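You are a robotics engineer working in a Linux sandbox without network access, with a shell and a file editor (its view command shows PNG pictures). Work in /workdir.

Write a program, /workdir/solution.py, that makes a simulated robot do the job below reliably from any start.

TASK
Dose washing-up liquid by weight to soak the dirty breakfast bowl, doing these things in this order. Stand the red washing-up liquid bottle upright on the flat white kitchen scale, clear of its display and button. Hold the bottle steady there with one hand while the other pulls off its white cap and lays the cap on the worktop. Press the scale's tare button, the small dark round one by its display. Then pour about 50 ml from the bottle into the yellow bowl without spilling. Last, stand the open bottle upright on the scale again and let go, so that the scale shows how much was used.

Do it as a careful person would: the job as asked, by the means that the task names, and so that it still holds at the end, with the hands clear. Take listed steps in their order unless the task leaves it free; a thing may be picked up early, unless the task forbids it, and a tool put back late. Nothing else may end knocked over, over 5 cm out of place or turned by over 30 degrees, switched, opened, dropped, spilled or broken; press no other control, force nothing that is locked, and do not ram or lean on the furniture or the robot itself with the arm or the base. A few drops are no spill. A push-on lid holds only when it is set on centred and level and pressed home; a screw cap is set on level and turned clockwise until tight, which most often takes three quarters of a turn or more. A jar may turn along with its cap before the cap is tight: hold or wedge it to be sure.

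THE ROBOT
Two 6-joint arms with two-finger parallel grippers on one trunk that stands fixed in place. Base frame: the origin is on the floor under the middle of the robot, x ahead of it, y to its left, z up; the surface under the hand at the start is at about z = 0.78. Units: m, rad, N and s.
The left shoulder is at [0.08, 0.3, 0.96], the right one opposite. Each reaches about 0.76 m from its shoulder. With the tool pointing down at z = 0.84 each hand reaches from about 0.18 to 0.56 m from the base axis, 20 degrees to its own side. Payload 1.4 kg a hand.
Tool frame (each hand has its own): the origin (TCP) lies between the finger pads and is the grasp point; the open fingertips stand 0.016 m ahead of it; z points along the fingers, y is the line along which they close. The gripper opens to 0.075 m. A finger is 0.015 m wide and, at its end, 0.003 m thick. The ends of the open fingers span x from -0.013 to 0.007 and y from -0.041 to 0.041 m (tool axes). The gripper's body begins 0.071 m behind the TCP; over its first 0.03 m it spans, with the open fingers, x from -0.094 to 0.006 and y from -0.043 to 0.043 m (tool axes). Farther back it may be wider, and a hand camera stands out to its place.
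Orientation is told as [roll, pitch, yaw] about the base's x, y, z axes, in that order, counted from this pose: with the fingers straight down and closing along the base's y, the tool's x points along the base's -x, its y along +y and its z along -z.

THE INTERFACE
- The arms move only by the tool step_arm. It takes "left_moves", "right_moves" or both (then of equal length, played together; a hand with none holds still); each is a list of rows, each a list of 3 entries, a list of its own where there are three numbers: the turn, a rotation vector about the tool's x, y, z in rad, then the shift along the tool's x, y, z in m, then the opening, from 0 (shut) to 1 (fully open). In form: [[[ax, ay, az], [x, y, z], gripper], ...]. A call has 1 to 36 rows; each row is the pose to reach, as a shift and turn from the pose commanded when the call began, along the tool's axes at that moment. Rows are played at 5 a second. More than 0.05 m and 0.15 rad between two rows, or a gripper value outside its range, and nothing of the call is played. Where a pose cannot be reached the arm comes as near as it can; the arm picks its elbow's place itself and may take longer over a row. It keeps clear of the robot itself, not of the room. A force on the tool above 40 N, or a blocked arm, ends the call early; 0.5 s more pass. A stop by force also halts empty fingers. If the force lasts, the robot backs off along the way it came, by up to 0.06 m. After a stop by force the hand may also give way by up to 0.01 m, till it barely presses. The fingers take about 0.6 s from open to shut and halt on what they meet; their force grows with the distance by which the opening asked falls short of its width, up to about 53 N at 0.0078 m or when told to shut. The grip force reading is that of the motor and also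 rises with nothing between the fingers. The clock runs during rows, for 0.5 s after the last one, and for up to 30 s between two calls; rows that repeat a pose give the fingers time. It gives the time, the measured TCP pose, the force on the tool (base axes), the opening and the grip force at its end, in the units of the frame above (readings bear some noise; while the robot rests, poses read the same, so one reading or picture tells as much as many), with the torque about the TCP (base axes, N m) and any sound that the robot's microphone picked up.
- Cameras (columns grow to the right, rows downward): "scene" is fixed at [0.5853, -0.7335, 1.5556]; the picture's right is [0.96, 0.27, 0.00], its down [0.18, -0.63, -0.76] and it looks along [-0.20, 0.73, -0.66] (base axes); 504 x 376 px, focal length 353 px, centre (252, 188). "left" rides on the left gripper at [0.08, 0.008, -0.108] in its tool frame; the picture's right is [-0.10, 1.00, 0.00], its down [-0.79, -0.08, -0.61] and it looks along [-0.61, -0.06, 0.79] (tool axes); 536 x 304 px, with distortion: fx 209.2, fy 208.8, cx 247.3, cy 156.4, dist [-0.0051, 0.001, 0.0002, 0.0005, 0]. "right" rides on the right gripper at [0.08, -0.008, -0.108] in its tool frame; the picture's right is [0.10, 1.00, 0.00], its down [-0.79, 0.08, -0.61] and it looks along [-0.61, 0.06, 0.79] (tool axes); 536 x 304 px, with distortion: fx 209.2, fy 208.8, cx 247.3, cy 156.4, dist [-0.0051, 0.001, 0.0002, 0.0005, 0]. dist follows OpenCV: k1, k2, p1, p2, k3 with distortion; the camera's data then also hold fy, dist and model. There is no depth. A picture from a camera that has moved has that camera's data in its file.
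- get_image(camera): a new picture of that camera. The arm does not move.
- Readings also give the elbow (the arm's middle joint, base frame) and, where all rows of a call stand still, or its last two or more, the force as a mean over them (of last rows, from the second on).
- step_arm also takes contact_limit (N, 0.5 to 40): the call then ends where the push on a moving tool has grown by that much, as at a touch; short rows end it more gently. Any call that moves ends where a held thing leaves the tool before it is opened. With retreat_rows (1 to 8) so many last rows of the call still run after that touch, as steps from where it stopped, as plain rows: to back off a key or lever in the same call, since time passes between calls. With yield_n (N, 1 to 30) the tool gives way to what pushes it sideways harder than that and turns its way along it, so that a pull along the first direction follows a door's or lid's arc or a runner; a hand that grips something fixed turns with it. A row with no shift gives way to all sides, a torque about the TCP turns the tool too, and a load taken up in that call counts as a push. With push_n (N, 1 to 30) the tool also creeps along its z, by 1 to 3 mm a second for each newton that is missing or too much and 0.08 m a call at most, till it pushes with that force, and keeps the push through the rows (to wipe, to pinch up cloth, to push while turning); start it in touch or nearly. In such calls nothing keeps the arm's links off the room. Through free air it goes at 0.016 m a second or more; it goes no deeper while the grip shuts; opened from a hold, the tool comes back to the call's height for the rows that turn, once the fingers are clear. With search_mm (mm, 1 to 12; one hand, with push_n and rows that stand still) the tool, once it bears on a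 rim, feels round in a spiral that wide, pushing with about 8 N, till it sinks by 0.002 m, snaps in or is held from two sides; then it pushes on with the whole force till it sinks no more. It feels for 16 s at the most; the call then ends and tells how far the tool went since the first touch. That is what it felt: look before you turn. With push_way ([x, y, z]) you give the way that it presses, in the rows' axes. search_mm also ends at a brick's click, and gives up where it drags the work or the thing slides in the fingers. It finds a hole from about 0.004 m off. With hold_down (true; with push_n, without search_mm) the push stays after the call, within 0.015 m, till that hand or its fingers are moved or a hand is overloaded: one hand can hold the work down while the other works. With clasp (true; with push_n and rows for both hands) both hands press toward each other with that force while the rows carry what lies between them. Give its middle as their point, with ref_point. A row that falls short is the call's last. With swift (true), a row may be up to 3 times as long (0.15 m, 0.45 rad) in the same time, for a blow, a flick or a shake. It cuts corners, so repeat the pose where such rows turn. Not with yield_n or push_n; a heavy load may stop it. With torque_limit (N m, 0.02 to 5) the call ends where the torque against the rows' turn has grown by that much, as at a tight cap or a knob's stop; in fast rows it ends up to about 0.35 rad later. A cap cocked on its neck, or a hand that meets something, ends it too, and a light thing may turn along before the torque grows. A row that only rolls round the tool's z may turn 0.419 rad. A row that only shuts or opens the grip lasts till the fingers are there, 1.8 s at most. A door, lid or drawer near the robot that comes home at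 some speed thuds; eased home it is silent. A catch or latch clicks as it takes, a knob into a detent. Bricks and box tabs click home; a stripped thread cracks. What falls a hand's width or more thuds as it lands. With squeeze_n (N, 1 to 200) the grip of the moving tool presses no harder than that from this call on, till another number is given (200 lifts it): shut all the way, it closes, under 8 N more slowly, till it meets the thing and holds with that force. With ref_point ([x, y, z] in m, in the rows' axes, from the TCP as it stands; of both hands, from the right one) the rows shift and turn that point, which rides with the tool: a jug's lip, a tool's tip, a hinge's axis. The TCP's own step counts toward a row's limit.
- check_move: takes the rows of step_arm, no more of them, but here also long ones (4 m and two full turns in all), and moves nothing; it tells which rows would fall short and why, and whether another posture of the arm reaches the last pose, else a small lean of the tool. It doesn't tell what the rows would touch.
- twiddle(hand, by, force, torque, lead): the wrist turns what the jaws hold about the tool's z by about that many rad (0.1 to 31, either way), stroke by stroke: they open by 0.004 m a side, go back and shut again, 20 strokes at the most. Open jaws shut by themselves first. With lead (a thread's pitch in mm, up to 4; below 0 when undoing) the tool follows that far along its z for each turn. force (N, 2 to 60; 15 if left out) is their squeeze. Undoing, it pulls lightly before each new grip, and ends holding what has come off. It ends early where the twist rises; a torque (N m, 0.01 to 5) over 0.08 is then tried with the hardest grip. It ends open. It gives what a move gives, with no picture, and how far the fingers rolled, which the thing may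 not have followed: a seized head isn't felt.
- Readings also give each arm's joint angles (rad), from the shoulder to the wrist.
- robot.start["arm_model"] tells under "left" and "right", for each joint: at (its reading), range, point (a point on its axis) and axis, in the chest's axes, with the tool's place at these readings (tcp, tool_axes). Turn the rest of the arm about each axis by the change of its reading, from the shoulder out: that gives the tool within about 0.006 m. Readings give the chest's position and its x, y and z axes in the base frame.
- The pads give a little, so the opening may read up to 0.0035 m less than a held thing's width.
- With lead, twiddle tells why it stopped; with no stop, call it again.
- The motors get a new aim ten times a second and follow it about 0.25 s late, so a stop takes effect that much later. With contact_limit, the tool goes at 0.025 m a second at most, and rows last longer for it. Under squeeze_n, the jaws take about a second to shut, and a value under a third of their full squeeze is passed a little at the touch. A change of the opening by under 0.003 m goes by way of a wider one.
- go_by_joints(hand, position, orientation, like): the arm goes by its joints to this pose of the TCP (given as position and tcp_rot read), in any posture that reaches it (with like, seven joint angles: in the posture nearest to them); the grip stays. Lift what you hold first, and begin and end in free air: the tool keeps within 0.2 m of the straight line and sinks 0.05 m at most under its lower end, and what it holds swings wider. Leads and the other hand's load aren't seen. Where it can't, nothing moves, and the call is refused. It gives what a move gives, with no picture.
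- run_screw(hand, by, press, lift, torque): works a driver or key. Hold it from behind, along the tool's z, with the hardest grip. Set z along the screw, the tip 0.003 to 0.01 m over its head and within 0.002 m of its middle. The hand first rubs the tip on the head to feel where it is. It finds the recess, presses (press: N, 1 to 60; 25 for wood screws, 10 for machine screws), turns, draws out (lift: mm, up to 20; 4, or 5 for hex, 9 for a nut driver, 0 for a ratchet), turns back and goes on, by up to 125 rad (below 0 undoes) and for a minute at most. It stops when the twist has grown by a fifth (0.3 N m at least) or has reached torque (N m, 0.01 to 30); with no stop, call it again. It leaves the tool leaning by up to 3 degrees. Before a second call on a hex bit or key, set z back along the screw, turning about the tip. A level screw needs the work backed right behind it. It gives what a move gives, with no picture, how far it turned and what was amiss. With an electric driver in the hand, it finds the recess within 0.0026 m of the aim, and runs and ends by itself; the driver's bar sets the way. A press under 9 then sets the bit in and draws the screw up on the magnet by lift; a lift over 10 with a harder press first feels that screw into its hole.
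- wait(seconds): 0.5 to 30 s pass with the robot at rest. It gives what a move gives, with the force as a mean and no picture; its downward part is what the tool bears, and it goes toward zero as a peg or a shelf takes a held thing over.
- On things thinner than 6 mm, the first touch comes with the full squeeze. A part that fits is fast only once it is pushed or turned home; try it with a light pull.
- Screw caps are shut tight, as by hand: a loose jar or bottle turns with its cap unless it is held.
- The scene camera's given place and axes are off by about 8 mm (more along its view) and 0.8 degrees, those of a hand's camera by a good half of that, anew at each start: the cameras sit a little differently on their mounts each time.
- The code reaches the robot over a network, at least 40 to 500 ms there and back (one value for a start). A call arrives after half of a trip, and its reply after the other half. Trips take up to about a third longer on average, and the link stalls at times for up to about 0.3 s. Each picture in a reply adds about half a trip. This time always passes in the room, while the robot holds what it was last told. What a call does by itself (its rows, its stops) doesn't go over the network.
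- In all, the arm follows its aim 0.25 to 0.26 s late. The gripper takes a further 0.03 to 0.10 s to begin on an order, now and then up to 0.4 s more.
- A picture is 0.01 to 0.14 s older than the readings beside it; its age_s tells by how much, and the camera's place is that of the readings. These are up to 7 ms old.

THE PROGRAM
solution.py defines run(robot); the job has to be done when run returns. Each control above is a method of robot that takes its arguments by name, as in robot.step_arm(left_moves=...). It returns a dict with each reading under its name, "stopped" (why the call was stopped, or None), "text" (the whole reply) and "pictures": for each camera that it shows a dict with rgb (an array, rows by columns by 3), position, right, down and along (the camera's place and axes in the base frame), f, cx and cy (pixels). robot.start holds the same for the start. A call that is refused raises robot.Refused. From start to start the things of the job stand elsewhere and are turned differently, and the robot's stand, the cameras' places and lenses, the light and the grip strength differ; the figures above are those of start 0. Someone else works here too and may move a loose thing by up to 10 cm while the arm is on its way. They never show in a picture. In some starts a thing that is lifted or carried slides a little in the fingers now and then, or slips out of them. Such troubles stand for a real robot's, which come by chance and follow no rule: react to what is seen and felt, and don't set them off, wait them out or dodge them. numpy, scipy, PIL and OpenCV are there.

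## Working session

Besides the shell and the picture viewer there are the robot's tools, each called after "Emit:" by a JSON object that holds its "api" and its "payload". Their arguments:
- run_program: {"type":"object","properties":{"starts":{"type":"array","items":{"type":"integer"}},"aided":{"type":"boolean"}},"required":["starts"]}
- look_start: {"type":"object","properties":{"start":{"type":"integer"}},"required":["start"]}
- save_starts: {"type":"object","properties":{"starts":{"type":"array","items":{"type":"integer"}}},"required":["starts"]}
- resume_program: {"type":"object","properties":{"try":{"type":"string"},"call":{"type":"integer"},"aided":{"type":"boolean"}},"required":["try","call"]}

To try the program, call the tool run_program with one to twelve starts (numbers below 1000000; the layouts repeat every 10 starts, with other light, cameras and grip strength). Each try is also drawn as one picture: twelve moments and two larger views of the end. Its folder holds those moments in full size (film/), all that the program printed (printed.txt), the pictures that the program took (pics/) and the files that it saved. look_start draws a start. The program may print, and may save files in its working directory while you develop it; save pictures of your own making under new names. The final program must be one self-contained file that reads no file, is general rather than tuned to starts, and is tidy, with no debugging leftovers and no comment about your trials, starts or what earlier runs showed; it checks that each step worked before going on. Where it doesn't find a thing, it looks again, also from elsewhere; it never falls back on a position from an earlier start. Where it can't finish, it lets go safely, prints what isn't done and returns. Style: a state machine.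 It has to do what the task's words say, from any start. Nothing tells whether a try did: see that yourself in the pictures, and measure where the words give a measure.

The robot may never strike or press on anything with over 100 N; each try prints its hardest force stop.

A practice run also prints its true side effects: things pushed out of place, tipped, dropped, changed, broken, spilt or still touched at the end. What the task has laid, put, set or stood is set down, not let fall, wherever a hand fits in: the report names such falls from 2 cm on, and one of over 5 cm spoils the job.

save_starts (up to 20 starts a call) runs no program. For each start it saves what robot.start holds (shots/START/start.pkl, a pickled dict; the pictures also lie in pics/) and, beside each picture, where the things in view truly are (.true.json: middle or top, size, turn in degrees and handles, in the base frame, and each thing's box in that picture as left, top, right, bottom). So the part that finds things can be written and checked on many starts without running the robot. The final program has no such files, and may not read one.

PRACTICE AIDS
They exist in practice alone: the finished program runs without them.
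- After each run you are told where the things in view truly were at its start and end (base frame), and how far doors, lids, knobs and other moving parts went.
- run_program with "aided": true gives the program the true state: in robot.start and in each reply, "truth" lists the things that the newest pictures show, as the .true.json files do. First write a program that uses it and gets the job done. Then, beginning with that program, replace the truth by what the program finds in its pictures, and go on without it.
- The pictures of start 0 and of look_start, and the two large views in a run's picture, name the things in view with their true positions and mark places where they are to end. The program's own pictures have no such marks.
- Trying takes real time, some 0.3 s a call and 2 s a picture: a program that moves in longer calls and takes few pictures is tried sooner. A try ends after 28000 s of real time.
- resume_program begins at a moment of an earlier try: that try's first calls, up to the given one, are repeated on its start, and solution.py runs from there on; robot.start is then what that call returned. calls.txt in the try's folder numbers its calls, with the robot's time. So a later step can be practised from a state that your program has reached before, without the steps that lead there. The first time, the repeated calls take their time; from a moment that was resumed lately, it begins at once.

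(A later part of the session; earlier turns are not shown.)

View /workdir/dev/a.png

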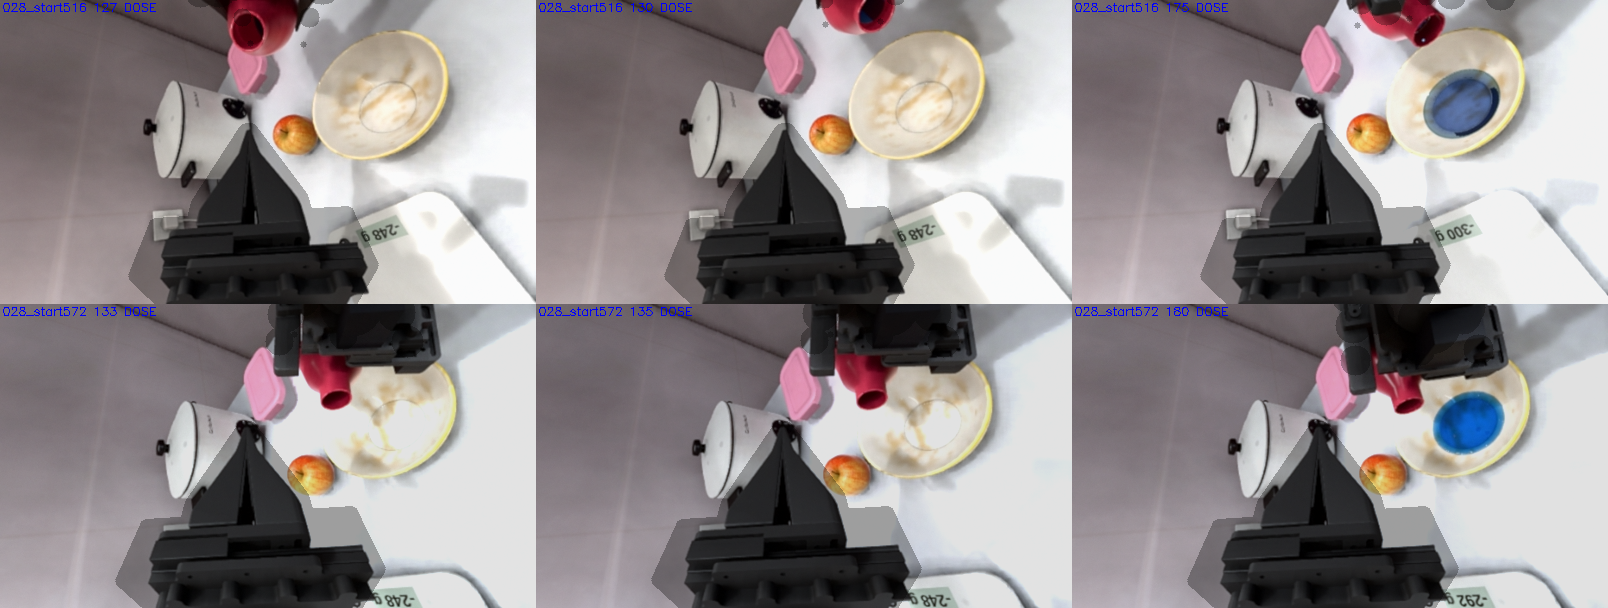

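```bash
cd /workdir && wc -l src/*.py && grep -n "def \|^class " src/*.py | head -200
```

```text
   47 src/a_head.py
  141 src/b_geom.py
  176 src/c_view.py
  428 src/d_find.py
  353 src/e_arm.py
  487 src/f_job.py
 1632 total
src/b_geom.py:4:def unit(v):
src/b_geom.py:9:def heading(angle):
src/b_geom.py:14:def at_height(point, z):
src/b_geom.py:18:def turn(vector):
src/b_geom.py:23:def turn_vector(matrix):
src/b_geom.py:27:def turn_between(a, b):
src/b_geom.py:35:def aim(yaw, dip, roll=0.0):
src/b_geom.py:40:def grid(*axes):
src/b_geom.py:44:def between(start, goal, stride, swing=0.12):
src/b_geom.py:51:def gap_between(a, b):
src/b_geom.py:56:def bottle_spheres(foot, axis=UP):
src/b_geom.py:61:def bowl_spheres(rim):
src/b_geom.py:75:class Kinematics:
src/b_geom.py:78:    def __init__(self, model, chest):
src/b_geom.py:91:    def solve(self, position, axes):
src/b_geom.py:108:    def chain(self, q):
src/b_geom.py:116:    def pose(self, q):
src/b_geom.py:119:    def margin(self, q):
src/b_geom.py:123:    def spheres(self, q, gap):
src/b_geom.py:133:    def preload(self, q, lift):
src/b_geom.py:139:    def bearing(self, point):
src/c_view.py:4:class View:
src/c_view.py:7:    def __init__(self, picture, fixed=False):
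src/c_view.py:21:    def project(self, points):
src/c_view.py:31:    def shows(self, pixels):
src/c_view.py:35:    def moved(self, shift, rotation=(0, 0, 0)):
src/c_view.py:40:    def seen_from(self, position, axes):
src/c_view.py:46:    def placed(self, point, z, known=None):
src/c_view.py:56:    def hide_own_hand(self, position, axes, gap):
src/c_view.py:65:    def hide_spheres(self, spheres, subject=None):
src/c_view.py:74:def sample(image, pixels):
src/c_view.py:83:def find_edges(image, pixels, normals, reach, sign=0):
src/c_view.py:97:def softened(misses):
src/c_view.py:102:def fit_outline(view, outline, spread, passes):
src/c_view.py:110:    def misses(x):
src/c_view.py:128:def edge_search(image, reach, sign, least, weights=1.0):
src/c_view.py:129:    def search(pixels, normals):
src/c_view.py:135:def split_search(chosen, first, second):
src/c_view.py:137:    def search(pixels, normals):
src/c_view.py:143:def seen_mean(view, values, pixels):
src/c_view.py:149:def fit_mount(view):
src/c_view.py:168:    def misses(x):
src/d_find.py:4:def places_near(view, point, radius, step=0.01):
src/d_find.py:12:def best_places(places, scores, least):
src/d_find.py:21:def best_fit(fits, least=0):
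src/d_find.py:26:def redness(view):
src/d_find.py:31:def yellowness(view):
src/d_find.py:36:def blueness(view):
src/d_find.py:41:def bottle_contour(view, foot, axis, heights, sides, profile=BOTTLE_PROFILE):
src/d_find.py:53:def bottle_front(view, foot, axis, height, radius, angles):
src/d_find.py:61:def score_bottles(view, feet, axis, play):
src/d_find.py:63:    def front(spread, *circles):
src/d_find.py:66:    def paleness(points, enough):
src/d_find.py:70:    def stray(points):
src/d_find.py:88:def fit_bottle(view, foot, axis=UP, capped=False):
src/d_find.py:90:    def both_sides(millimetres):
src/d_find.py:103:    def placed(x):
src/d_find.py:107:    def outline(x):
src/d_find.py:115:    def outer_search(reach):
src/d_find.py:116:        def search(pixels, normals):
src/d_find.py:136:def find_bottle(view, near, radius, axis=UP, capped=False):
src/d_find.py:148:def silhouette(view, foot, axis, profile):
src/d_find.py:158:def bottle_shift(view, foot, axis, capped):
src/d_find.py:160:    def agreement(place):
src/d_find.py:177:def bottle_pivot(view):
src/d_find.py:182:    def clearest(angle):
src/d_find.py:197:def axes_by_neck(view, foot, axis, reach):
src/d_find.py:212:def find_bowl(view, near, radius):
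src/d_find.py:225:def fit_bowl(view, rim):
src/d_find.py:241:class Scale:
src/d_find.py:244:    def __init__(self, display, axes):
src/d_find.py:247:    def at(self, local):
src/d_find.py:250:    def moved(self, change):
src/d_find.py:254:    def offset(self, point, part):
src/d_find.py:258:    def yaws(self, spread):
src/d_find.py:263:def find_scale(view, near, radius, yaws, levels):
src/d_find.py:270:def match_panel(view, near, radius, yaws):
src/d_find.py:272:    def summed(image, mask):
src/d_find.py:304:def find_panel(view, expected, radius):
src/d_find.py:320:def fit_panel(view, scale):
src/d_find.py:345:def fit_lettering(view, scale, grams):
src/d_find.py:347:    def contrast(image):
src/d_find.py:351:    def misses(x):
src/d_find.py:367:def lettering(grams):
src/d_find.py:378:def likeliest_reading(view, scale):
src/d_find.py:380:    def ink(stretch):
src/d_find.py:389:def read_display(view, scale):
src/d_find.py:396:def pool_volume(view, rim):
src/d_find.py:398:    def seen_over_rim(points):
src/e_arm.py:3:class Setback(Exception):
src/e_arm.py:7:class Blocked(Setback):
src/e_arm.py:11:class Arm:
src/e_arm.py:14:    def __init__(self, robot, side, readings):
src/e_arm.py:26:    def position(self):
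src/e_arm.py:30:    def pose(self):
src/e_arm.py:35:    def gap(self):
src/e_arm.py:39:    def spheres(self):
src/e_arm.py:42:    def holds(self, width):
src/e_arm.py:45:    def angles(self, pose):
src/e_arm.py:51:    def clearance(self, q, gap, obstacles, floor):
src/e_arm.py:55:    def strain(self, poses, gap, obstacles, floor, room=0.025):
src/e_arm.py:62:    def look(self, subject=None):
src/e_arm.py:73:    def lookout(self, inward=50 * DEG, dip=70 * DEG):
src/e_arm.py:78:    def joint_way(self, stations, stride=0.04, swing=0.13):
src/e_arm.py:91:    def way_through(self, poses, lift, stride=0.04):
src/e_arm.py:95:    def follow(self, way):
src/e_arm.py:99:    def go(self, *poses, lift=0.0, stride=0.04):
src/e_arm.py:102:    def slide(self, pose, stride=0.02):
src/e_arm.py:107:    def settle(self, pose, tolerance=0.002, stride=0.015):
src/e_arm.py:116:    def travel(self, pose, obstacles):
src/e_arm.py:121:        def clearance(q):
src/e_arm.py:133:    def rise(self, height):
src/e_arm.py:149:    def touch_down(self, lowest, step=0.007):
src/e_arm.py:165:    def grip(self, opening):
src/e_arm.py:170:    def let_go(self, opening=1.0):
src/e_arm.py:176:    def back_off(self, distance=0.085):
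src/e_arm.py:182:def play(ways):
src/e_arm.py:204:def easiest(options, purpose):
src/e_arm.py:219:class Grasp:
src/e_arm.py:222:    def __init__(self, height, yaw, dip):
src/e_arm.py:226:    def plan(cls, arm, foot, style, obstacles):
src/e_arm.py:228:        def option(slant, dip):
src/e_arm.py:237:    def pose(self, foot, axis, back=0.0):
src/e_arm.py:243:    def viewpoint(self, arm, foot, back, height, obstacles):
src/e_arm.py:245:        def option(swerve, extra):
src/e_arm.py:254:class Hold:
src/e_arm.py:257:    def __init__(self, arm, grasp, foot):
src/e_arm.py:265:    def height(self):
src/e_arm.py:271:    def view_pivot(self):
src/e_arm.py:277:    def allow_for(self, pivoting):
src/e_arm.py:280:    def pose(self, foot, turned):
src/e_arm.py:283:    def bottle(self, pose=None):
src/e_arm.py:290:class Pour:
src/e_arm.py:295:    def __init__(self, hold, rim, towards, spin):
src/e_arm.py:300:    def plan(cls, hold, rim):
src/e_arm.py:301:        def option(offset, spin):
src/e_arm.py:310:    def pose(self, tilt):
src/e_arm.py:316:    def watch_pose(self, arm):
src/e_arm.py:328:        def option(around, elevation, distance, aside, roll):
src/e_arm.py:343:    def watch(self, arm):
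src/f_job.py:3:class Job:
src/f_job.py:6:    def __init__(self, robot):
src/f_job.py:20:    def run(self):
src/f_job.py:40:    def prepare(self):
src/f_job.py:49:    def survey(self):
src/f_job.py:60:    def check_scale(self):
src/f_job.py:66:    def next_step(self):
src/f_job.py:75:    def fetch(self):
src/f_job.py:80:    def place(self):
src/f_job.py:88:    def steady(self):
src/f_job.py:94:    def uncap(self):
src/f_job.py:116:    def lay_cap(self):
src/f_job.py:129:    def release(self):
src/f_job.py:135:    def tare(self):
src/f_job.py:151:    def lift(self):
src/f_job.py:155:    def carry_to_bowl(self):
src/f_job.py:169:    def dose(self):
src/f_job.py:185:    def put_back(self):
src/f_job.py:189:    def weigh(self):
src/f_job.py:197:    def clear(self):
src/f_job.py:202:    def recover(self):
src/f_job.py:220:    def scene(self, subject=None):
src/f_job.py:227:    def overviews(self):
src/f_job.py:237:    def seek_bottle(self, view):
src/f_job.py:247:    def seek_bowl(self, view):
src/f_job.py:253:    def seek_scale(self, view):
src/f_job.py:267:    def on_pan(self):
src/f_job.py:270:    def place_for_cap(self):
src/f_job.py:275:        def option(angle, dip):
src/f_job.py:288:    def panel_pose(self, panel, up=0.0, back=0.0):
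src/f_job.py:297:    def face_panel(self):
src/f_job.py:302:    def view_panel(self, expected, up, back):
src/f_job.py:312:    def read_scale(self, panel):
src/f_job.py:322:    def gauge(self):
src/f_job.py:341:    def wait(self, seconds):
src/f_job.py:344:    def obstacles(self, arm, with_bottle=True):
src/f_job.py:348:    def park(self, arm):
src/f_job.py:352:    def park_both(self):
src/f_job.py:359:    def take_hold(self, arm, style):
src/f_job.py:365:        def look_again():
src/f_job.py:392:    def correct(self, arm):
src/f_job.py:404:    def pick_up(self, arm, height):
src/f_job.py:413:    def check_grip(arm, width=BOTTLE_WIDTH, thing="bottle"):
src/f_job.py:417:    def view_hold(self, leeway=0.025):
src/f_job.py:431:    def carry_over(self, foot):
src/f_job.py:438:        def option(offset, lean):
src/f_job.py:452:    def set_down(self, foot):
src/f_job.py:465:    def dip(self):
src/f_job.py:475:    def stop_pouring(self):
src/f_job.py:486:def run(robot):
```

```bash
cd /workdir && cat dev/ld.py && cat dev/trace.py && ls runs 2>/dev/null | tail -5; ls
```

```text
import glob,pickle,sys,time,json,os
for f in sorted(glob.glob('/workdir/src/*.py')): exec(compile(open(f).read(),f,'exec'))
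np.set_printoptions(precision=4,suppress=True,linewidth=200)
def truth(k):
    T={}
    for kk in (k%10,k%10+10):
      for f in glob.glob(f'/workdir/shots/{kk}/pics/*.true.json'):
        d=json.load(open(f)); d=d['things'] if isinstance(d,dict) else d
        for o in d: T[o['name']]=o
    return {n:np.array(T[m]['centre']) for n,m in (('bottle','washing-up liquid bottle'),('bowl','breakfast bowl'),('scale','kitchen scale'))}
def hpose(st,h): return np.array(st[h+'_position']),Rotation.from_euler('xyz',st[h+'_tcp_rot']).as_matrix()@FINGERS_DOWN
_d=pickle.load(open('/workdir/shots/0/start.pkl','rb')); KIN={h:Kinematics(_d['arm_model'][h],np.array([0,0,.96])) for h in('left','right')}
def views(run):
    L=pickle.load(open(f'/workdir/runs/{run}/log.pkl','rb')); mount={}; out=[]; states={}; notes={}
    if os.path.exists(f'/workdir/runs/{run}/trace.txt'):
        for l in open(f'/workdir/runs/{run}/trace.txt'):
            if '==' in l: cur=l.split()[3]
            else: states.setdefault(int(l.split()[0][1:]),cur); notes.setdefault(int(l.split()[0][1:]),[]).append(l.strip())
    for i,d in enumerate(L):
        if i==0 or not d.get('pictures'): continue
        for c,pic in d['pictures'].items():
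            v=View(pic,c=='scene'); st=d['state']
            if c!='scene':
                p,R=hpose(st,c)
                if 'mount' in d and d['mount'][c].any(): mount[c]=d['mount'][c]
                if mount.get(c) is None and st[c+'_finger_gap']>0.074: mount[c]=fit_mount(v.seen_from(p,R))
                if mount.get(c) is not None: v=v.moved(R@mount[c][:3],R@mount[c][3:])
                v.hide_own_hand(p,R,st[c+'_finger_gap']); v.tool=(p,R)
            for h in KIN:
                if h!=c: v.hide_spheres(KIN[h].spheres(KIN[h].solve(*hpose(st,h)),st[h+'_finger_gap']),np.array(d['known']['washing-up liquid bottle']['centre'])+.065*UP if c!='scene' and d.get('known') and states.get(i)!='DOSE' else None)
            v.cam=c; v.i=i; v.state=states.get(i); v.notes=notes.get(i,[]); v.n=d.get('n',i+1); v.d=d; v.run=run; v.start=int(run.split('start')[1]); out.append(v)
    return out
def draw(img,v,P,col=(0,255,255),closed=True,k=1):
    cv2.polylines(img,[((v.project(P)*k+(k-1)/2)*16).round().astype(np.int32)],closed,col,1,cv2.LINE_AA,4)
def sheet(tiles,cols,f='/workdir/dev/a.png',scale=1):
    H=max(t.shape[0] for t in tiles); W=max(t.shape[1] for t in tiles); S=np.zeros((H*-(-len(tiles)//cols),W*cols,3),np.uint8)
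    for i,t in enumerate(tiles):
        t=np.clip(t,0,255).astype(np.uint8); t=t if t.ndim==3 else t[...,None]
        S[i//cols*H:i//cols*H+t.shape[0],i%cols*W:i%cols*W+t.shape[1]]=t
    cv2.imwrite(f,cv2.resize(S,None,fx=scale,fy=scale,interpolation=cv2.INTER_AREA)[...,::-1])
def label(t,s):
    t=np.ascontiguousarray(np.clip(t,0,255).astype(np.uint8)); cv2.putText(t,s,(2,11),0,0.4,(0,0,255),1); return t
G1=[f'010_start{s}' for s in (0,1,2,3,5,6,7,8,9,11)]

# ---- dev tracing
import functools
_tf=open('trace.txt','w',buffering=1)
def _f(a,n=3,k=1): return ' '.join(f'{x*k:.{n}f}' for x in np.ravel(a))
def TR(*a): print(f"#{P.n-1} t={P.state.get('time_s',0):.0f}",*a,file=_tf)
def _tb():
    o=P.truth.get('washing-up liquid bottle'); c=P.truth.get('washing-up liquid cap')
    return '' if not o else f"| B {_f(o['centre'])} {o['tilt']}d z{o['foot_top_z'][0]}"+(f" C {_f(c['centre'])} {c['tilt']}d" if c and _state[0] in('uncap','lay_cap','recover') else '')
_state=['']
def _wrap_state(n):
    f=getattr(Job,n)
    @functools.wraps(f)
    def g(self):
        _state[0]=n; TR('==',n.upper(),_tb()); r=f(self)
        if n=='survey':
            TR('  bottle',_f(self.bottle),'bowl',_f(self.bowl),'pan',_f(self.scale.at(PAN)),'yaw',round(turn_vector(self.scale.axes)[2]/DEG), *(('true bowl',_f(P.T('breakfast bowl')),'scale',_f(P.T('kitchen scale'))) if 'kitchen scale' in P.truth and 'breakfast bowl' in P.truth else ()))
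        return r
    setattr(Job,n,g)
for _n in 'prepare survey check_scale fetch place steady uncap lay_cap release tare lift carry_to_bowl dose put_back weigh clear recover pick_up_cap stand_up'.split():
    if hasattr(Job,_n): _wrap_state(_n)
def _wrap(n,fmt):
    f=globals()[n]
    def g(*a,**k):
        t=time.process_time(); r=f(*a,**k); TR(' ',n,'None' if r is None else fmt(r,*a),_q(n),f'({time.process_time()-t:.1f}s)'); return r
    globals()[n]=g
def _q(n):
    q=getattr(globals()[{'find_bottle':'fit_bottle','find_panel':'fit_panel'}.get(n,n)],'q' if n!='find_scale' else 'score',None)
    return '' if q is None else 'q '+_f(np.hstack(list(q)) if isinstance(q,(tuple,list)) else q,4).replace('.0000','')
_wrap('find_bottle',lambda r,*a:_f(r[0]+.105*r[1])+' lean '+_f(r[1][:2]/DEG,1)); _wrap('find_bowl',lambda r,*a:_f(r))
for _n in('find_scale','find_panel'): _wrap(_n,lambda r,*a:_f(r.at(BUTTON))+' rot '+_f(turn_vector(r.axes)/DEG,0))
_wrap('fit_lettering',lambda r,*a:f'{a[2]} {r[0]:.2f} '+_f(r[1].at(BUTTON))); _wrap('bottle_pivot',lambda r,*a:round(r/DEG,1)); _wrap('bottle_shift',lambda r,*a:_f(r)); _wrap('read_display',lambda r,*a:r); _wrap('pool_volume',lambda r,*a:round(r,1)); _wrap('axes_by_neck',lambda r,*a:''); _wrap('fit_mount',lambda r,*a:_f(r,1,1e3))
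_play=play
def play(ways,**kw):
    try: r=_play(ways,**kw); return r
    except BaseException as e: r='EXC '+str(e); raise
    finally:
        extra=[l for l in P.log[-1].get('text','').splitlines() if not l.startswith(('left_','right_','chest','time','heard')) and 'allow' not in l]
        for a,w in ways.items(): TR(f'   {a.side[0]} {len(w)}r',_f(a.position),'cmd',_f(a.commanded[0]-a.position,0,1e3),f'gap {a.gap*1e3:.1f}',_tb(),r,*extra)
_dip=Job.dip
def _d(self): TR('  DIP',round(self.tilt/DEG,2)); _dip(self)
Job.dip=_d
_Setback_init=Setback.__init__
def _si(self,*a): _Setback_init(self,*a); TR('SETBACK',*a)
Setback.__init__=_si
028_start558
028_start572
028_start586
028_start591
028_start596
__pycache__
dev
pics
runs
shots
solution.py
src
start0
```

```bash
cd /workdir && cat src/a_head.py && sed -n 20,52p src/d_find.py && sed -n 146,240p src/d_find.py && sed -n 394,428p src/d_find.py
```

```text
"""Dose washing-up liquid into the breakfast bowl, by weight.

The job is a state machine (class Job).  The nearer hand stands the bottle on the scale, and the left one holds it
there.  The right hand pulls off the cap, tares the scale, pours while the left camera watches the bowl, puts the
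bottle back and reads the display.  Things are found by fitting their known shapes to the pictures, and each is
looked at again just before it is touched.
"""
import copy
from collections import namedtuple
from contextlib import suppress
from functools import cache

import cv2
import numpy as np
from PIL import Image, ImageDraw, ImageFont
from scipy.ndimage import map_coordinates
from scipy.optimize import least_squares
from scipy.spatial.transform import Rotation

DEG = np.pi / 180
UP = np.array([0.0, 0.0, 1.0])

DOSE, DOSE_TOLERANCE = 50, 5
FIRST_TILT = 80 * DEG
DIP = np.array([4, 2, 0.7, 0, 4, 8, 8, 8]) * DEG  # how far each row of a dip stays short of its tilt
HAND_DROOP = 3 * DEG  # how much lower than its reading a hand on the soft wrist tends to point
PATIENCE = 8

# Shapes of the things, in metres.
WORKTOP = 0.78
WORKSPACE, WORKSPACE_RADIUS = np.array([0.5, 0.0, WORKTOP]), 0.5
BOTTLE_PROFILE = np.array([(0.004, 0.0325), (0.149, 0.0325), (0.174, 0.0265), (0.192, 0.013), (0.21, 0.014)])
BOTTLE_WIDTH, BOTTLE_HEIGHT, BOTTLE_WEIGHT_N = 0.065, 0.21, 2.4
LABEL_SPAN = (0.033, 0.138)
CAP_WIDTH, CAP_SPAN = 0.034, (0.196, 0.214)
BOWL_RADIUS, BOWL_HEIGHT = 0.075, 0.068
# Millilitres in the bowl, by the pool's radius and by its shade (green over blue), which deepens as it fills.
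POOL_RADII = np.array([(0, 0), (0.018, 5), (0.034, 13), (0.041, 35), (0.0434, 43), (0.049, 66), (0.06, 140)])
POOL_SHADES = np.array([(0.28, 87), (0.33, 70), (0.385, 62), (0.44, 51), (0.517, 39), (0.585, 30), (0.7, 18),
                        (0.85, 0)])
SCALE_TOP = WORKTOP + 0.018
# Parts of the scale, from the middle of its display; x runs along the lettering.
DISPLAY_HALF = np.array([0.0302, 0.012])
BUTTON, BUTTON_RADIUS = np.array([0.055, 0.0, 0.0023]), 0.009
PAN = np.array([0.0, 0.104, 0.0])
SCALE_MIDDLE, SCALE_HALF = np.array([0.0, 0.086, 0.0]), np.array([0.085, 0.11])


def best_fit(fits, least=0):
    """The best find among pairs of score and find, or None where none scores more than the least."""
    return max([(least, None), *fits], key=lambda fit: fit[0])[1]


def redness(view):
    red, green, blue = np.moveaxis(view.rgb, 2, 0)
    return (red - np.maximum(green, 2 * green - blue)) / (red + 30)


def yellowness(view):
    red, green, blue = np.moveaxis(view.rgb, 2, 0)
    return (np.minimum(np.minimum(red, green), 2 * green - 0.85 * red) - blue) / (green + 30)


def blueness(view):
    red, _, blue = np.moveaxis(view.rgb, 2, 0)
    return (blue - red) / (blue + red + 60)


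def bottle_contour(view, foot, axis, heights, sides, profile=BOTTLE_PROFILE):
    """Points where the sight lines graze a bottle, and the outward directions there."""
    radius = np.interp(heights, *profile.T)
    slope = (np.interp(heights + 1e-4, *profile.T) - radius) / 1e-4
    centres = foot[..., None, :] + heights[:, None] * axis
    along = (view.place - centres) @ axis
    across = view.place - centres - along[..., None] * axis
    cosine = np.clip((radius + slope * along) / np.linalg.norm(across, axis=-1), -0.95, 0.95)[..., None]
    radial = cosine * unit(across) + sides[:, None] * np.sqrt(1 - cosine ** 2) * np.cross(axis, unit(across))
    return centres + radius[:, None] * radial, radial - slope[:, None] * axis




def silhouette(view, foot, axis, profile):
    """A mask of the pixels that a round thing with these heights and radii covers."""
    ring = heading(np.arange(0, 360, 20) * DEG) @ turn_between(UP, axis).T
    circles = [view.project(foot + height * axis + radius * ring) for height, radius in profile]
    mask = np.zeros_like(view.hidden)
    for pair in zip(circles, circles[1:]):
        cv2.fillConvexPoly(mask, cv2.convexHull(np.vstack(pair).round().astype(np.int32)), 1)
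    return mask


def bottle_shift(view, foot, axis, capped):
    """How far down and aside a partly hidden bottle shows from where it is expected; None where too little shows."""
    def agreement(place):
        covered = silhouette(view, place, axis, BOTTLE_PROFILE)
        blank = silhouette(view, place, axis, [(height, CAP_WIDTH / 2) for height in CAP_SPAN]) * capped
        shoulder = silhouette(view, place, axis, BOTTLE_PROFILE[1:])
        label = silhouette(view, place, axis, [(height, BOTTLE_WIDTH / 2) for height in LABEL_SPAN]) * (1 - shoulder)
        return (covered * (1 - blank) * np.maximum(evidence, label - 1)).sum()

    evidence = np.clip(redness(view) / 0.17 - 1, -1, 1) * (view.rgb.max(2) > 50)
    evidence = np.maximum(evidence, view.hidden - 1)
    sideways = unit(np.cross(axis, view.place - foot))
    shifts = grid(np.arange(-0.04, 0.085, 0.005), np.arange(-0.024, 0.025, 0.006)).reshape(-1, 2)
    scores = np.array([agreement(foot - down * axis + aside * sideways) for down, aside in shifts])
    square_centimetre = (0.01 * view.focal[0] / np.linalg.norm(foot - view.place)) ** 2
    likely = shifts[scores > scores.max() - square_centimetre]
    return likely.mean(0) if np.ptp(likely[:, 0]) < 0.028 else None


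def bottle_pivot(view):
    """The angle of a held bottle about the line between the fingers, or None, from a view in that tool's frame.

    The farther the bottle's lower part has swung away from the hand's camera, the narrower it looks.
    """
    def clearest(angle):
        axis = turn([0, -angle, 0]) @ [-1, 0, 0]
        pixels = view.project(bottle_contour(view, -0.1 * axis, axis, 0.025 + 0.05 * upward, sides)[0])
        return sample(edges, pixels + strays[..., None] * [1, 0]).mean(1).max()

    upward, sides = np.tile(np.linspace(0, 1, 20), 2), np.repeat([1, -1], 20)
    strays = grid(np.arange(-8, 8.1, 0.5), np.arange(-5, 6), np.arange(-3, 4)).reshape(-1, 3)
    strays = strays @ [1 - upward, upward, upward * sides]
    steps = np.linalg.norm(cv2.Sobel(view.rgb, cv2.CV_32F, 1, 0, scale=1 / 8), axis=2)
    edges, angles = steps / (steps + 8), np.arange(0, 45, 0.5) * DEG
    scores = np.array([clearest(angle) for angle in angles])
    bottle_pivot.q = scores.max(), scores[np.abs(angles - angles[scores.argmax()]) > 4 * DEG].max()
    return angles[scores.argmax()] if scores.max() > 0.4 else None


def axes_by_neck(view, foot, axis, reach):
    """The camera's axes that put the neck of a bottle at a known place where the picture shows it, or None."""
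    neck = silhouette(view, foot, axis, BOTTLE_PROFILE[2:])
    around = cv2.dilate(neck, np.ones((11, 11))) * (1 - silhouette(view, foot, axis, BOTTLE_PROFILE))
    if not around.any():
        return None
    red = np.pad(np.clip(redness(view) / 0.4, 0, 1) ** 2, reach)
    scores = cv2.matchTemplate(red, neck / neck.sum() - around / around.sum(), cv2.TM_CCORR)
    _, score, _, shift = cv2.minMaxLoc(scores)
    middle = foot + 0.19 * axis
    shown = np.r_[(view.project(middle) + shift - reach - view.centre) / view.focal, 1]
    axes_by_neck.q = score, np.array(shift) - reach
    return turn_between(unit(view.axes @ shown), unit(middle - view.place)) @ view.axes if score > 0.35 else None


def find_bowl(view, near, radius):
    """Middle of the rim of the bowl standing within this radius of a place, or None."""
    rims = places_near(view, at_height(near, WORKTOP + BOWL_HEIGHT), radius)
    ring = heading(np.arange(0, 360, 18) * DEG)
    soft = cv2.blur(np.clip(np.maximum(yellowness(view), blueness(view) - 0.08), -0.03, 0.25), (3, 3))
    inner, beside, below = (view.project(rims[:, None] + BOWL_RADIUS * scale * ring - drop * UP)
                            for scale, drop in ((0.88, 0), (1.15, 0), (1.15, 0.6 * BOWL_HEIGHT)))
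    step = sample(soft, inner) - np.minimum(sample(soft, beside), sample(soft, below))
    scores, share = seen_mean(view, np.clip(step / 0.05, -0.3, 1) + step, inner)
    scores *= np.interp(share, [0.25, 0.5, 1], [0, 0.85, 1])
    return best_fit(fit_bowl(view, rim) for rim in best_places(rims, scores, 0.55))


def fit_bowl(view, rim):
    """How many edges the rim meets, and its middle.  The lining meets the yellow wall near by, the worktop beyond."""
    ring = heading(np.arange(0, 360, 5) * DEG)
    sight = unit(view.place - rim - BOWL_RADIUS * ring)
    near_side = (sight * ring).sum(1) > 0.15 * sight[:, 2]
    radii = np.where(near_side, BOWL_RADIUS - 0.004, BOWL_RADIUS)[:, None]
    yellow = np.clip(yellowness(view), -0.02, 0.5)
    reach = max(4, round(0.016 * view.focal[0] / np.linalg.norm(rim - view.place)))
    passes = [split_search(near_side, edge_search(np.maximum(yellow, 0.14), r, 1, 0.025),
                           edge_search(yellow, r, -1, 0.025)) for r in (round(1.6 * reach), reach, 4, 3, 2)]
    x, matched, in_sight = fit_outline(
        view, lambda x: (rim + x[:3] + radii * ring @ turn([x[3], x[4], 0]).T, ring),
        np.array([0.02, 0.02, 0.02, 0.03, 0.03]), passes)
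    return (matched.sum(), rim + x[:3]) if matched.sum() >= max(26, 0.6 * in_sight.sum()) else (0, None)




def pool_volume(view, rim):
    """Millilitres in the bowl, from the size and shade of the blue pool; None where the pool cannot be made out."""
    def seen_over_rim(points):
        crossing = points + (view.place - points) * (rim[2] - points[..., 2:]) / (view.place[2] - points[..., 2:])
        return np.linalg.norm(crossing - rim, axis=-1) < BOWL_RADIUS - 0.007

    step, level = 0.001, rim - 0.052 * UP
    places = level + grid(*[np.arange(-0.06, 0.06, step)] * 2, [0])[:, :, 0]
    pixels = view.project(places)
    blue = (sample(blueness(view), pixels) > 0.05) & seen_over_rim(places)
    blue = cv2.morphologyEx(blue.astype(np.uint8), cv2.MORPH_OPEN, np.ones((5, 5), np.uint8))
    floor = np.linalg.norm(places - level, axis=-1) < 0.03
    if (view.shows(pixels) & seen_over_rim(places))[floor].mean() < 0.6:
        return None
    if not blue.any():
        return 0.0
    hull = cv2.convexHull(places[blue > 0][:, :2].astype(np.float32))
    radius, centre = np.sqrt(cv2.contourArea(hull) / np.pi), places[blue > 0].mean(0)
    pool_volume.q = radius, 0, 0
    if radius > 0.028:
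        ring = heading(np.arange(0, 360, 6) * DEG)
        least = np.where(seen_over_rim(centre + (radius + 0.001) * ring), 12, np.inf)
        passes = [edge_search(view.rgb[..., 0].copy(), reach, 1, least) for reach in (7, 4, 3, 2)]
        x, matched, _ = fit_outline(view, lambda x: (centre + [x[0], x[1], 0] + (radius + x[2]) * ring, ring),
                                    np.full(3, 0.01), passes)
        radius += x[2] * (matched.sum() >= 24)
    inwards = cv2.distanceTransform(blue, cv2.DIST_L2, 3)
    core = np.median(sample(view.rgb, pixels[inwards > 0.4 * inwards.max()]), axis=0)
    by_size, by_shade = np.interp(radius, *POOL_RADII.T), np.interp(core[1] / core[2], *POOL_SHADES.T)
    pool_volume.q = round(radius, 4), round(by_size, 1), round(by_shade, 1), core.round()
    dull = core[0] > 0.25 * core[2]
    return float(by_size if dull else np.clip(by_shade, by_size, by_size + 18))
```

```bash
cd /workdir && sed -n 252,353p src/e_arm.py && sed -n 150,220p src/f_job.py && sed -n 320,342p src/f_job.py && sed -n 463,487p src/f_job.py && sed -n 1,72p src/c_view.py
```

```text
class Hold:
    """How the bottle sits in a hand that has just closed on it, and how much too high that hand reads."""

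    def __init__(self, arm, grasp, foot):
        self.arm, self.seen_height = arm, grasp.height
        self.axes = turn([0, 0, -grasp.yaw]) @ arm.pose[1]
        self.excess = (arm.position[2] - grasp.height - foot[2]) * UP
        self.sag = None  # how much lower the scene camera showed the bottle before it was lifted
        self.pivot = grasp.dip  # the bottle's angle in the fingers, as the hand's camera last showed it

    @property
    def height(self):
        """How far above the bottle's foot the fingers are.  On its shoulder, their gap tells."""
        if self.arm.holds(BOTTLE_WIDTH):
            return self.seen_height
        return np.interp(-self.arm.gap / 2, -BOTTLE_PROFILE[1:4, 1], BOTTLE_PROFILE[1:4, 0])

    def view_pivot(self):
        """Look at the bottle with the hand's own camera, and return how far it has turned since the last look."""
        before = self.pivot
        self.pivot = bottle_pivot(self.arm.look().seen_from(*self.arm.pose)) or before
        return self.pivot - before

    def allow_for(self, pivoting):
        self.axes = self.axes @ turn([0, pivoting, 0])

    def pose(self, foot, turned):
        return foot + self.height * turned[:, 2] + self.excess, turned @ self.axes

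    def bottle(self, pose=None):
        """The bottle's foot and axis with the tool at this pose, or where it is now."""
        position, axes = pose or self.arm.pose
        axis = axes @ self.axes.T @ UP
        return position - self.excess - self.height * axis, axis


class Pour:
    """A way to tip the held bottle over the bowl: towards this heading, with the hand raised round it by spin."""

    LIP = np.array([0.012, 0.0, BOTTLE_HEIGHT])

    def __init__(self, hold, rim, towards, spin):
        self.hold, self.rim, self.towards, self.spin = hold, rim, towards, spin
        self.camera_axes = None  # those of the watching camera, as the bottle's neck last showed them

    @classmethod
    def plan(cls, hold, rim):
        def option(offset, spin):
            pour = cls(hold, rim, hold.arm.model.bearing(rim) + offset, spin)
            poses = [pour.pose(tilt * DEG) for tilt in (0, 30, 60, 85, 105)]
            strain = hold.arm.strain(poses, BOTTLE_WIDTH, bowl_spheres(rim), SCALE_TOP)
            return strain + abs(offset - 75 * DEG) + abs(spin - 35 * DEG), pour

        return easiest([option(offset * DEG, spin * DEG) for offset in range(30, 151, 15) for spin in (25, 35, 45, 55)],
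                       "pour")

    def pose(self, tilt):
        """The tool's pose with the lip above the bowl's middle, as low as the bottle clears the rim."""
        leaning = turn([0, 0, self.towards]) @ turn([0, tilt, 0])
        lip = self.rim + UP * np.interp(tilt / DEG, [0, 30, 60, 80], [0.25, 0.235, 0.155, 0.07])
        return self.hold.pose(lip - leaning @ self.LIP, leaning @ turn([0, 0, self.spin - np.pi / 2]))

    def watch_pose(self, arm):
        """A pose for the other hand from which its camera sees the bowl's floor and the bottle's neck."""
        poses = [self.pose(tilt * DEG) for tilt in (60, 80, 100)]
        obstacles = np.vstack([bottle_spheres(*self.hold.bottle(pose)) for pose in poses]
                              + [arm.other.model.spheres(arm.other.angles(pose), BOTTLE_WIDTH) for pose in poses])
        necks = [foot + 0.19 * axis for foot, axis in map(self.hold.bottle, poses)]
        sights = np.vstack([self.rim + BOWL_RADIUS * heading(np.arange(0, 360, 30) * DEG), necks])
        camera = arm.camera.moved(0)
        camera.hidden = np.pad(np.zeros_like(camera.hidden[2:, 2:]), 1, constant_values=1)
        camera.hide_own_hand(np.zeros(3), np.eye(3), 0)
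        leeway = cv2.distanceTransform((camera.hidden == 0).astype(np.uint8), cv2.DIST_L2, 3)

        def option(around, elevation, distance, aside, roll):
            outward = np.cos(elevation) * heading(self.towards + around) + np.sin(elevation) * UP
            in_tool = camera.axes @ unit([aside, -0.2, 1])
            axes = turn(roll * outward) @ turn_between(in_tool, -outward)
            position = self.rim + distance * outward - axes @ camera.place
            cost = arm.strain([(position, axes)], 0, obstacles, self.rim[2] + 0.02, 0.05)
            if cost < np.inf:
                cramped = max(0, 30 - sample(leeway, camera.project((sights - position) @ axes)).min())
                cost += 0.08 * cramped + 10 * distance - 4 * elevation + abs(around) ** 3
            return cost, (position, axes)

        choices = grid(np.arange(-60, 61, 20) * DEG, np.array([46, 52, 58]) * DEG, [0.22, 0.26, 0.3, 0.35],
                       [-0.6, -0.4, 0.4, 0.6], np.arange(0, 360, 20) * DEG)
        return easiest([option(*choice) for choice in choices.reshape(-1, 5)], "watch the bowl")

    def watch(self, arm):
        """A picture from the other hand, aligned on the bottle's neck; None until the neck has been seen."""
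        view, first = arm.look(), self.camera_axes is None
        drooping = turn(HAND_DROOP * unit(np.cross(UP, self.rim - view.place)))
        view.axes = drooping @ view.axes if first else self.camera_axes
        axes = axes_by_neck(view, *self.hold.bottle(), 40 if first else 16)
        if axes is not None:
            view.axes = self.camera_axes = axes
        return None if self.camera_axes is None else view



    def lift(self):
        self.pick_up(self.right, self.bowl[2] + 0.04)
        return self.carry_to_bowl

    def carry_to_bowl(self):
        """Bring the bottle over the bowl, half tipped, and the other hand's camera to where it sees into the bowl."""
        self.seek_bowl(self.view_hold())
        pour = Pour.plan(self.hold, self.bowl)
        self.left.grip(0.0)
        watching = pour.watch_pose(self.left)
        self.right.slide(pour.pose(0))
        self.view_hold()
        self.hold.view_pivot()
        self.pour = pour
        self.right.go(*[pour.pose(tilt * DEG) for tilt in (15, 30, 45, 60)])
        self.left.travel(watching, self.obstacles(self.left))
        return self.dose

    def dose(self):
        """Pour in short dips, deeper or shallower so that each gives a few millilitres, and measure in between."""
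        self.gauge()
        if self.used is not None:
            self.pool_error, self.used = self.used - self.pool, None
        self.right.go(self.pour.pose(65 * DEG), self.pour.pose(self.tilt - DIP[-1]))
        while self.pool + self.pool_error < DOSE - 2:
            if self.tilt > 120 * DEG:
                raise Setback("nothing more comes out of the bottle")
            before = self.pool
            self.dip()
            self.gauge()
            self.tilt += DEG * (2 if self.pool < 0.5 else np.interp(self.pool - before, [1, 4, 10], [0.7, 0.3, -0.7]))
        self.dosed = True
        return self.put_back

    def put_back(self):
        self.stop_pouring()
        return self.place

    def weigh(self):
        grams = self.read_scale(self.face_panel())
        if grams is None:
            raise Setback("the display cannot be read")
        self.used = -grams
        self.dosed = self.used >= DOSE - DOSE_TOLERANCE
        return self.clear if self.dosed else self.lift

    def clear(self):
        self.park_both()
        self.finished = True
        return None

    def recover(self):
        """Put down what the hands hold and draw them back; then look afresh, or give up after too many setbacks."""
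        if self.hold and self.hold.arm.gap > 0.02:
            self.stop_pouring()
            self.set_down(self.bottle)
        self.hold = self.pour = None
        if self.uncapped and self.right.holds(CAP_WIDTH):
            self.lay_cap()
        for arm in self.arms:
            arm.load = 0.0
            if gap_between(np.r_[arm.position, 0.03][None], bottle_spheres(self.bottle)) < 0:
                arm.let_go()
                arm.back_off()
        self.park_both()
        return self.survey if self.setbacks <= PATIENCE else None

    # Looking.

    def scene(self, subject=None):
        return None

    def gauge(self):
        """Look into the bowl: follow it where it is not under the lip, and measure the pool."""
        for _ in range(3):
            view = self.pour.watch(self.left)
            rim = None if view is None else find_bowl(view, self.bowl, 0.13)
            pool = None if rim is None else pool_volume(view, rim)
            if pool is not None:
                break
            self.wait(1)
        else:
            raise Setback("the bowl cannot be seen under the bottle")
        self.pool, astray = pool, np.linalg.norm((rim - self.bowl)[:2])
        if astray > 0.055:
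            raise Setback("the bowl is not where it was")
        if astray > 0.012:
            self.bowl = self.pour.rim = at_height(rim, self.bowl[2])

    # Handling.

    def wait(self, seconds):
        self.readings.update(self.robot.wait(seconds=seconds))
        arm.back_off()

    def dip(self):
        """Tip the bottle briskly about its lip to the present tilt, and back to where nothing flows."""
        arm, resting = self.right, self.pour.pose(self.tilt - DIP[-1])
        if np.linalg.norm(arm.position - resting[0]) > 0.015:
            arm.go(resting)
        self.check_grip(arm)
        arm.go(*[self.pour.pose(self.tilt - short) for short in DIP])
        if self.pool > 25:
            self.wait(2)

    def stop_pouring(self):
        """Bring the bottle upright again.  While it was tipped, its heavy end may have turned it in the fingers."""
        if self.pour:
            self.right.go(self.pour.pose(75 * DEG), self.pour.pose(60 * DEG))
            self.park(self.left)
            self.right.go(*[self.pour.pose(tilt * DEG) for tilt in (45, 30, 15, 0)])
            pivoting = np.clip(self.hold.view_pivot(), 0, 20 * DEG)
            self.hold.allow_for(pivoting)
            self.pour, self.tilt = None, max(self.tilt - 4 * DEG - pivoting, FIRST_TILT)


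def run(robot):
    Job(robot).run()

# ---------------------------------------------------------------- pictures

class View:
    """A white-balanced picture with its camera, which may be off by `slack` rad.  `hidden` marks covered pixels."""

    def __init__(self, picture, fixed=False):
        self.fixed, self.slack = fixed, 0.02 if fixed else 0.07
        rgb = np.asarray(picture["rgb"], np.float32)
        pale = rgb.min(2) * (rgb.max(2) < 252)
        white = np.median(rgb[pale >= np.percentile(pale, 85)], axis=0) + 1
        self.rgb = np.minimum(rgb * (white.min() / white), 255 * white.min() / white.max())
        self.glare = (rgb[..., 1] > 238).astype(np.float32)
        self.place = np.array(picture["position"], float)
        self.axes = Rotation.from_matrix(np.array([picture[k] for k in ("right", "down", "along")]).T).as_matrix()
        self.focal = np.array([picture["f"], picture.get("fy", picture["f"])])
        self.centre = np.array([picture["cx"], picture["cy"]]) - 0.5
        self.distortion = picture.get("dist", [0.0] * 5)
        self.hidden = np.zeros(self.rgb.shape[:2], np.float32)

    def project(self, points):
        local = (points - self.place) @ self.axes
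        x, y = np.moveaxis(local[..., :2] / np.maximum(local[..., 2:], 1e-3), -1, 0)
        k1, k2, p1, p2, _ = self.distortion
        x, y = np.clip(x, -9, 9), np.clip(y, -9, 9)
        r2 = np.minimum(x * x + y * y, 3)
        gain = 1 + k1 * r2 + k2 * r2 * r2
        bent = [x * gain + 2 * p1 * x * y + p2 * (r2 + 2 * x * x), y * gain + p1 * (r2 + 2 * y * y) + 2 * p2 * x * y]
        return np.stack(bent, -1) * self.focal + self.centre

    def shows(self, pixels):
        size = np.array(self.rgb.shape[1::-1])
        return ((pixels > 2) & (pixels < size - 3)).all(-1) & (sample(self.hidden, pixels) < 0.5)

    def moved(self, shift, rotation=(0, 0, 0)):
        view = copy.copy(self)
        view.place, view.axes = self.place + shift, turn(rotation) @ self.axes
        return view

    def seen_from(self, position, axes):
        """The same view, with the camera's place and axes told in a tool's frame."""
        view = copy.copy(self)
        view.place, view.axes = axes.T @ (self.place - position), axes.T @ self.axes
        return view

    def placed(self, point, z, known=None):
        """A distant point found in this view, put at its known height.

        The fixed camera is surest of the direction.  A hand's camera only confirms a known place that lies near.
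        """
        sight = point - self.place
        if self.fixed:
            return point + sight * (z - point[2]) / sight[2]
        return known if known is not None and np.linalg.norm(point - known) < 0.09 else at_height(point, z)

    def hide_own_hand(self, position, axes, gap):
        finger = 1e-3 * np.array([(6, 0, 16), (6, 3.5, 16), (-9, 0, 12), (6, 8, -11), (6, 26, -52), (6, 26, -65),
                                  (-45, 0, -40), (-45, 26, -65), (6, 0, -65), (-45, 0, -65)]) + [0, gap / 2, 0]
        body = grid([0.006, -0.06], [-0.043, 0.043], [-0.062, -0.085]).reshape(-1, 3)
        for part in (finger, finger * [1, -1, 1], body):
            outline = cv2.convexHull(self.project(position + part @ axes.T).round().astype(np.int32))
            cv2.fillConvexPoly(self.hidden, outline, 1)
            cv2.polylines(self.hidden, [outline], True, 1, 7)

    def hide_spheres(self, spheres, subject=None):
        """Mark what these spheres cover; with a subject, only those that lie in front of it."""
        depths = (spheres[:, :3] - self.place) @ self.axes[:, 2]
        limit = np.inf if subject is None else np.linalg.norm(subject - self.place)
        for sphere, pixel, depth in zip(spheres, self.project(spheres[:, :3]), depths):
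            if depth > 0.1 and np.linalg.norm(sphere[:3] - self.place) < limit:
                cv2.circle(self.hidden, (int(pixel[0]), int(pixel[1])), int(self.focal[0] * sphere[3] / depth), 1, -1)
```

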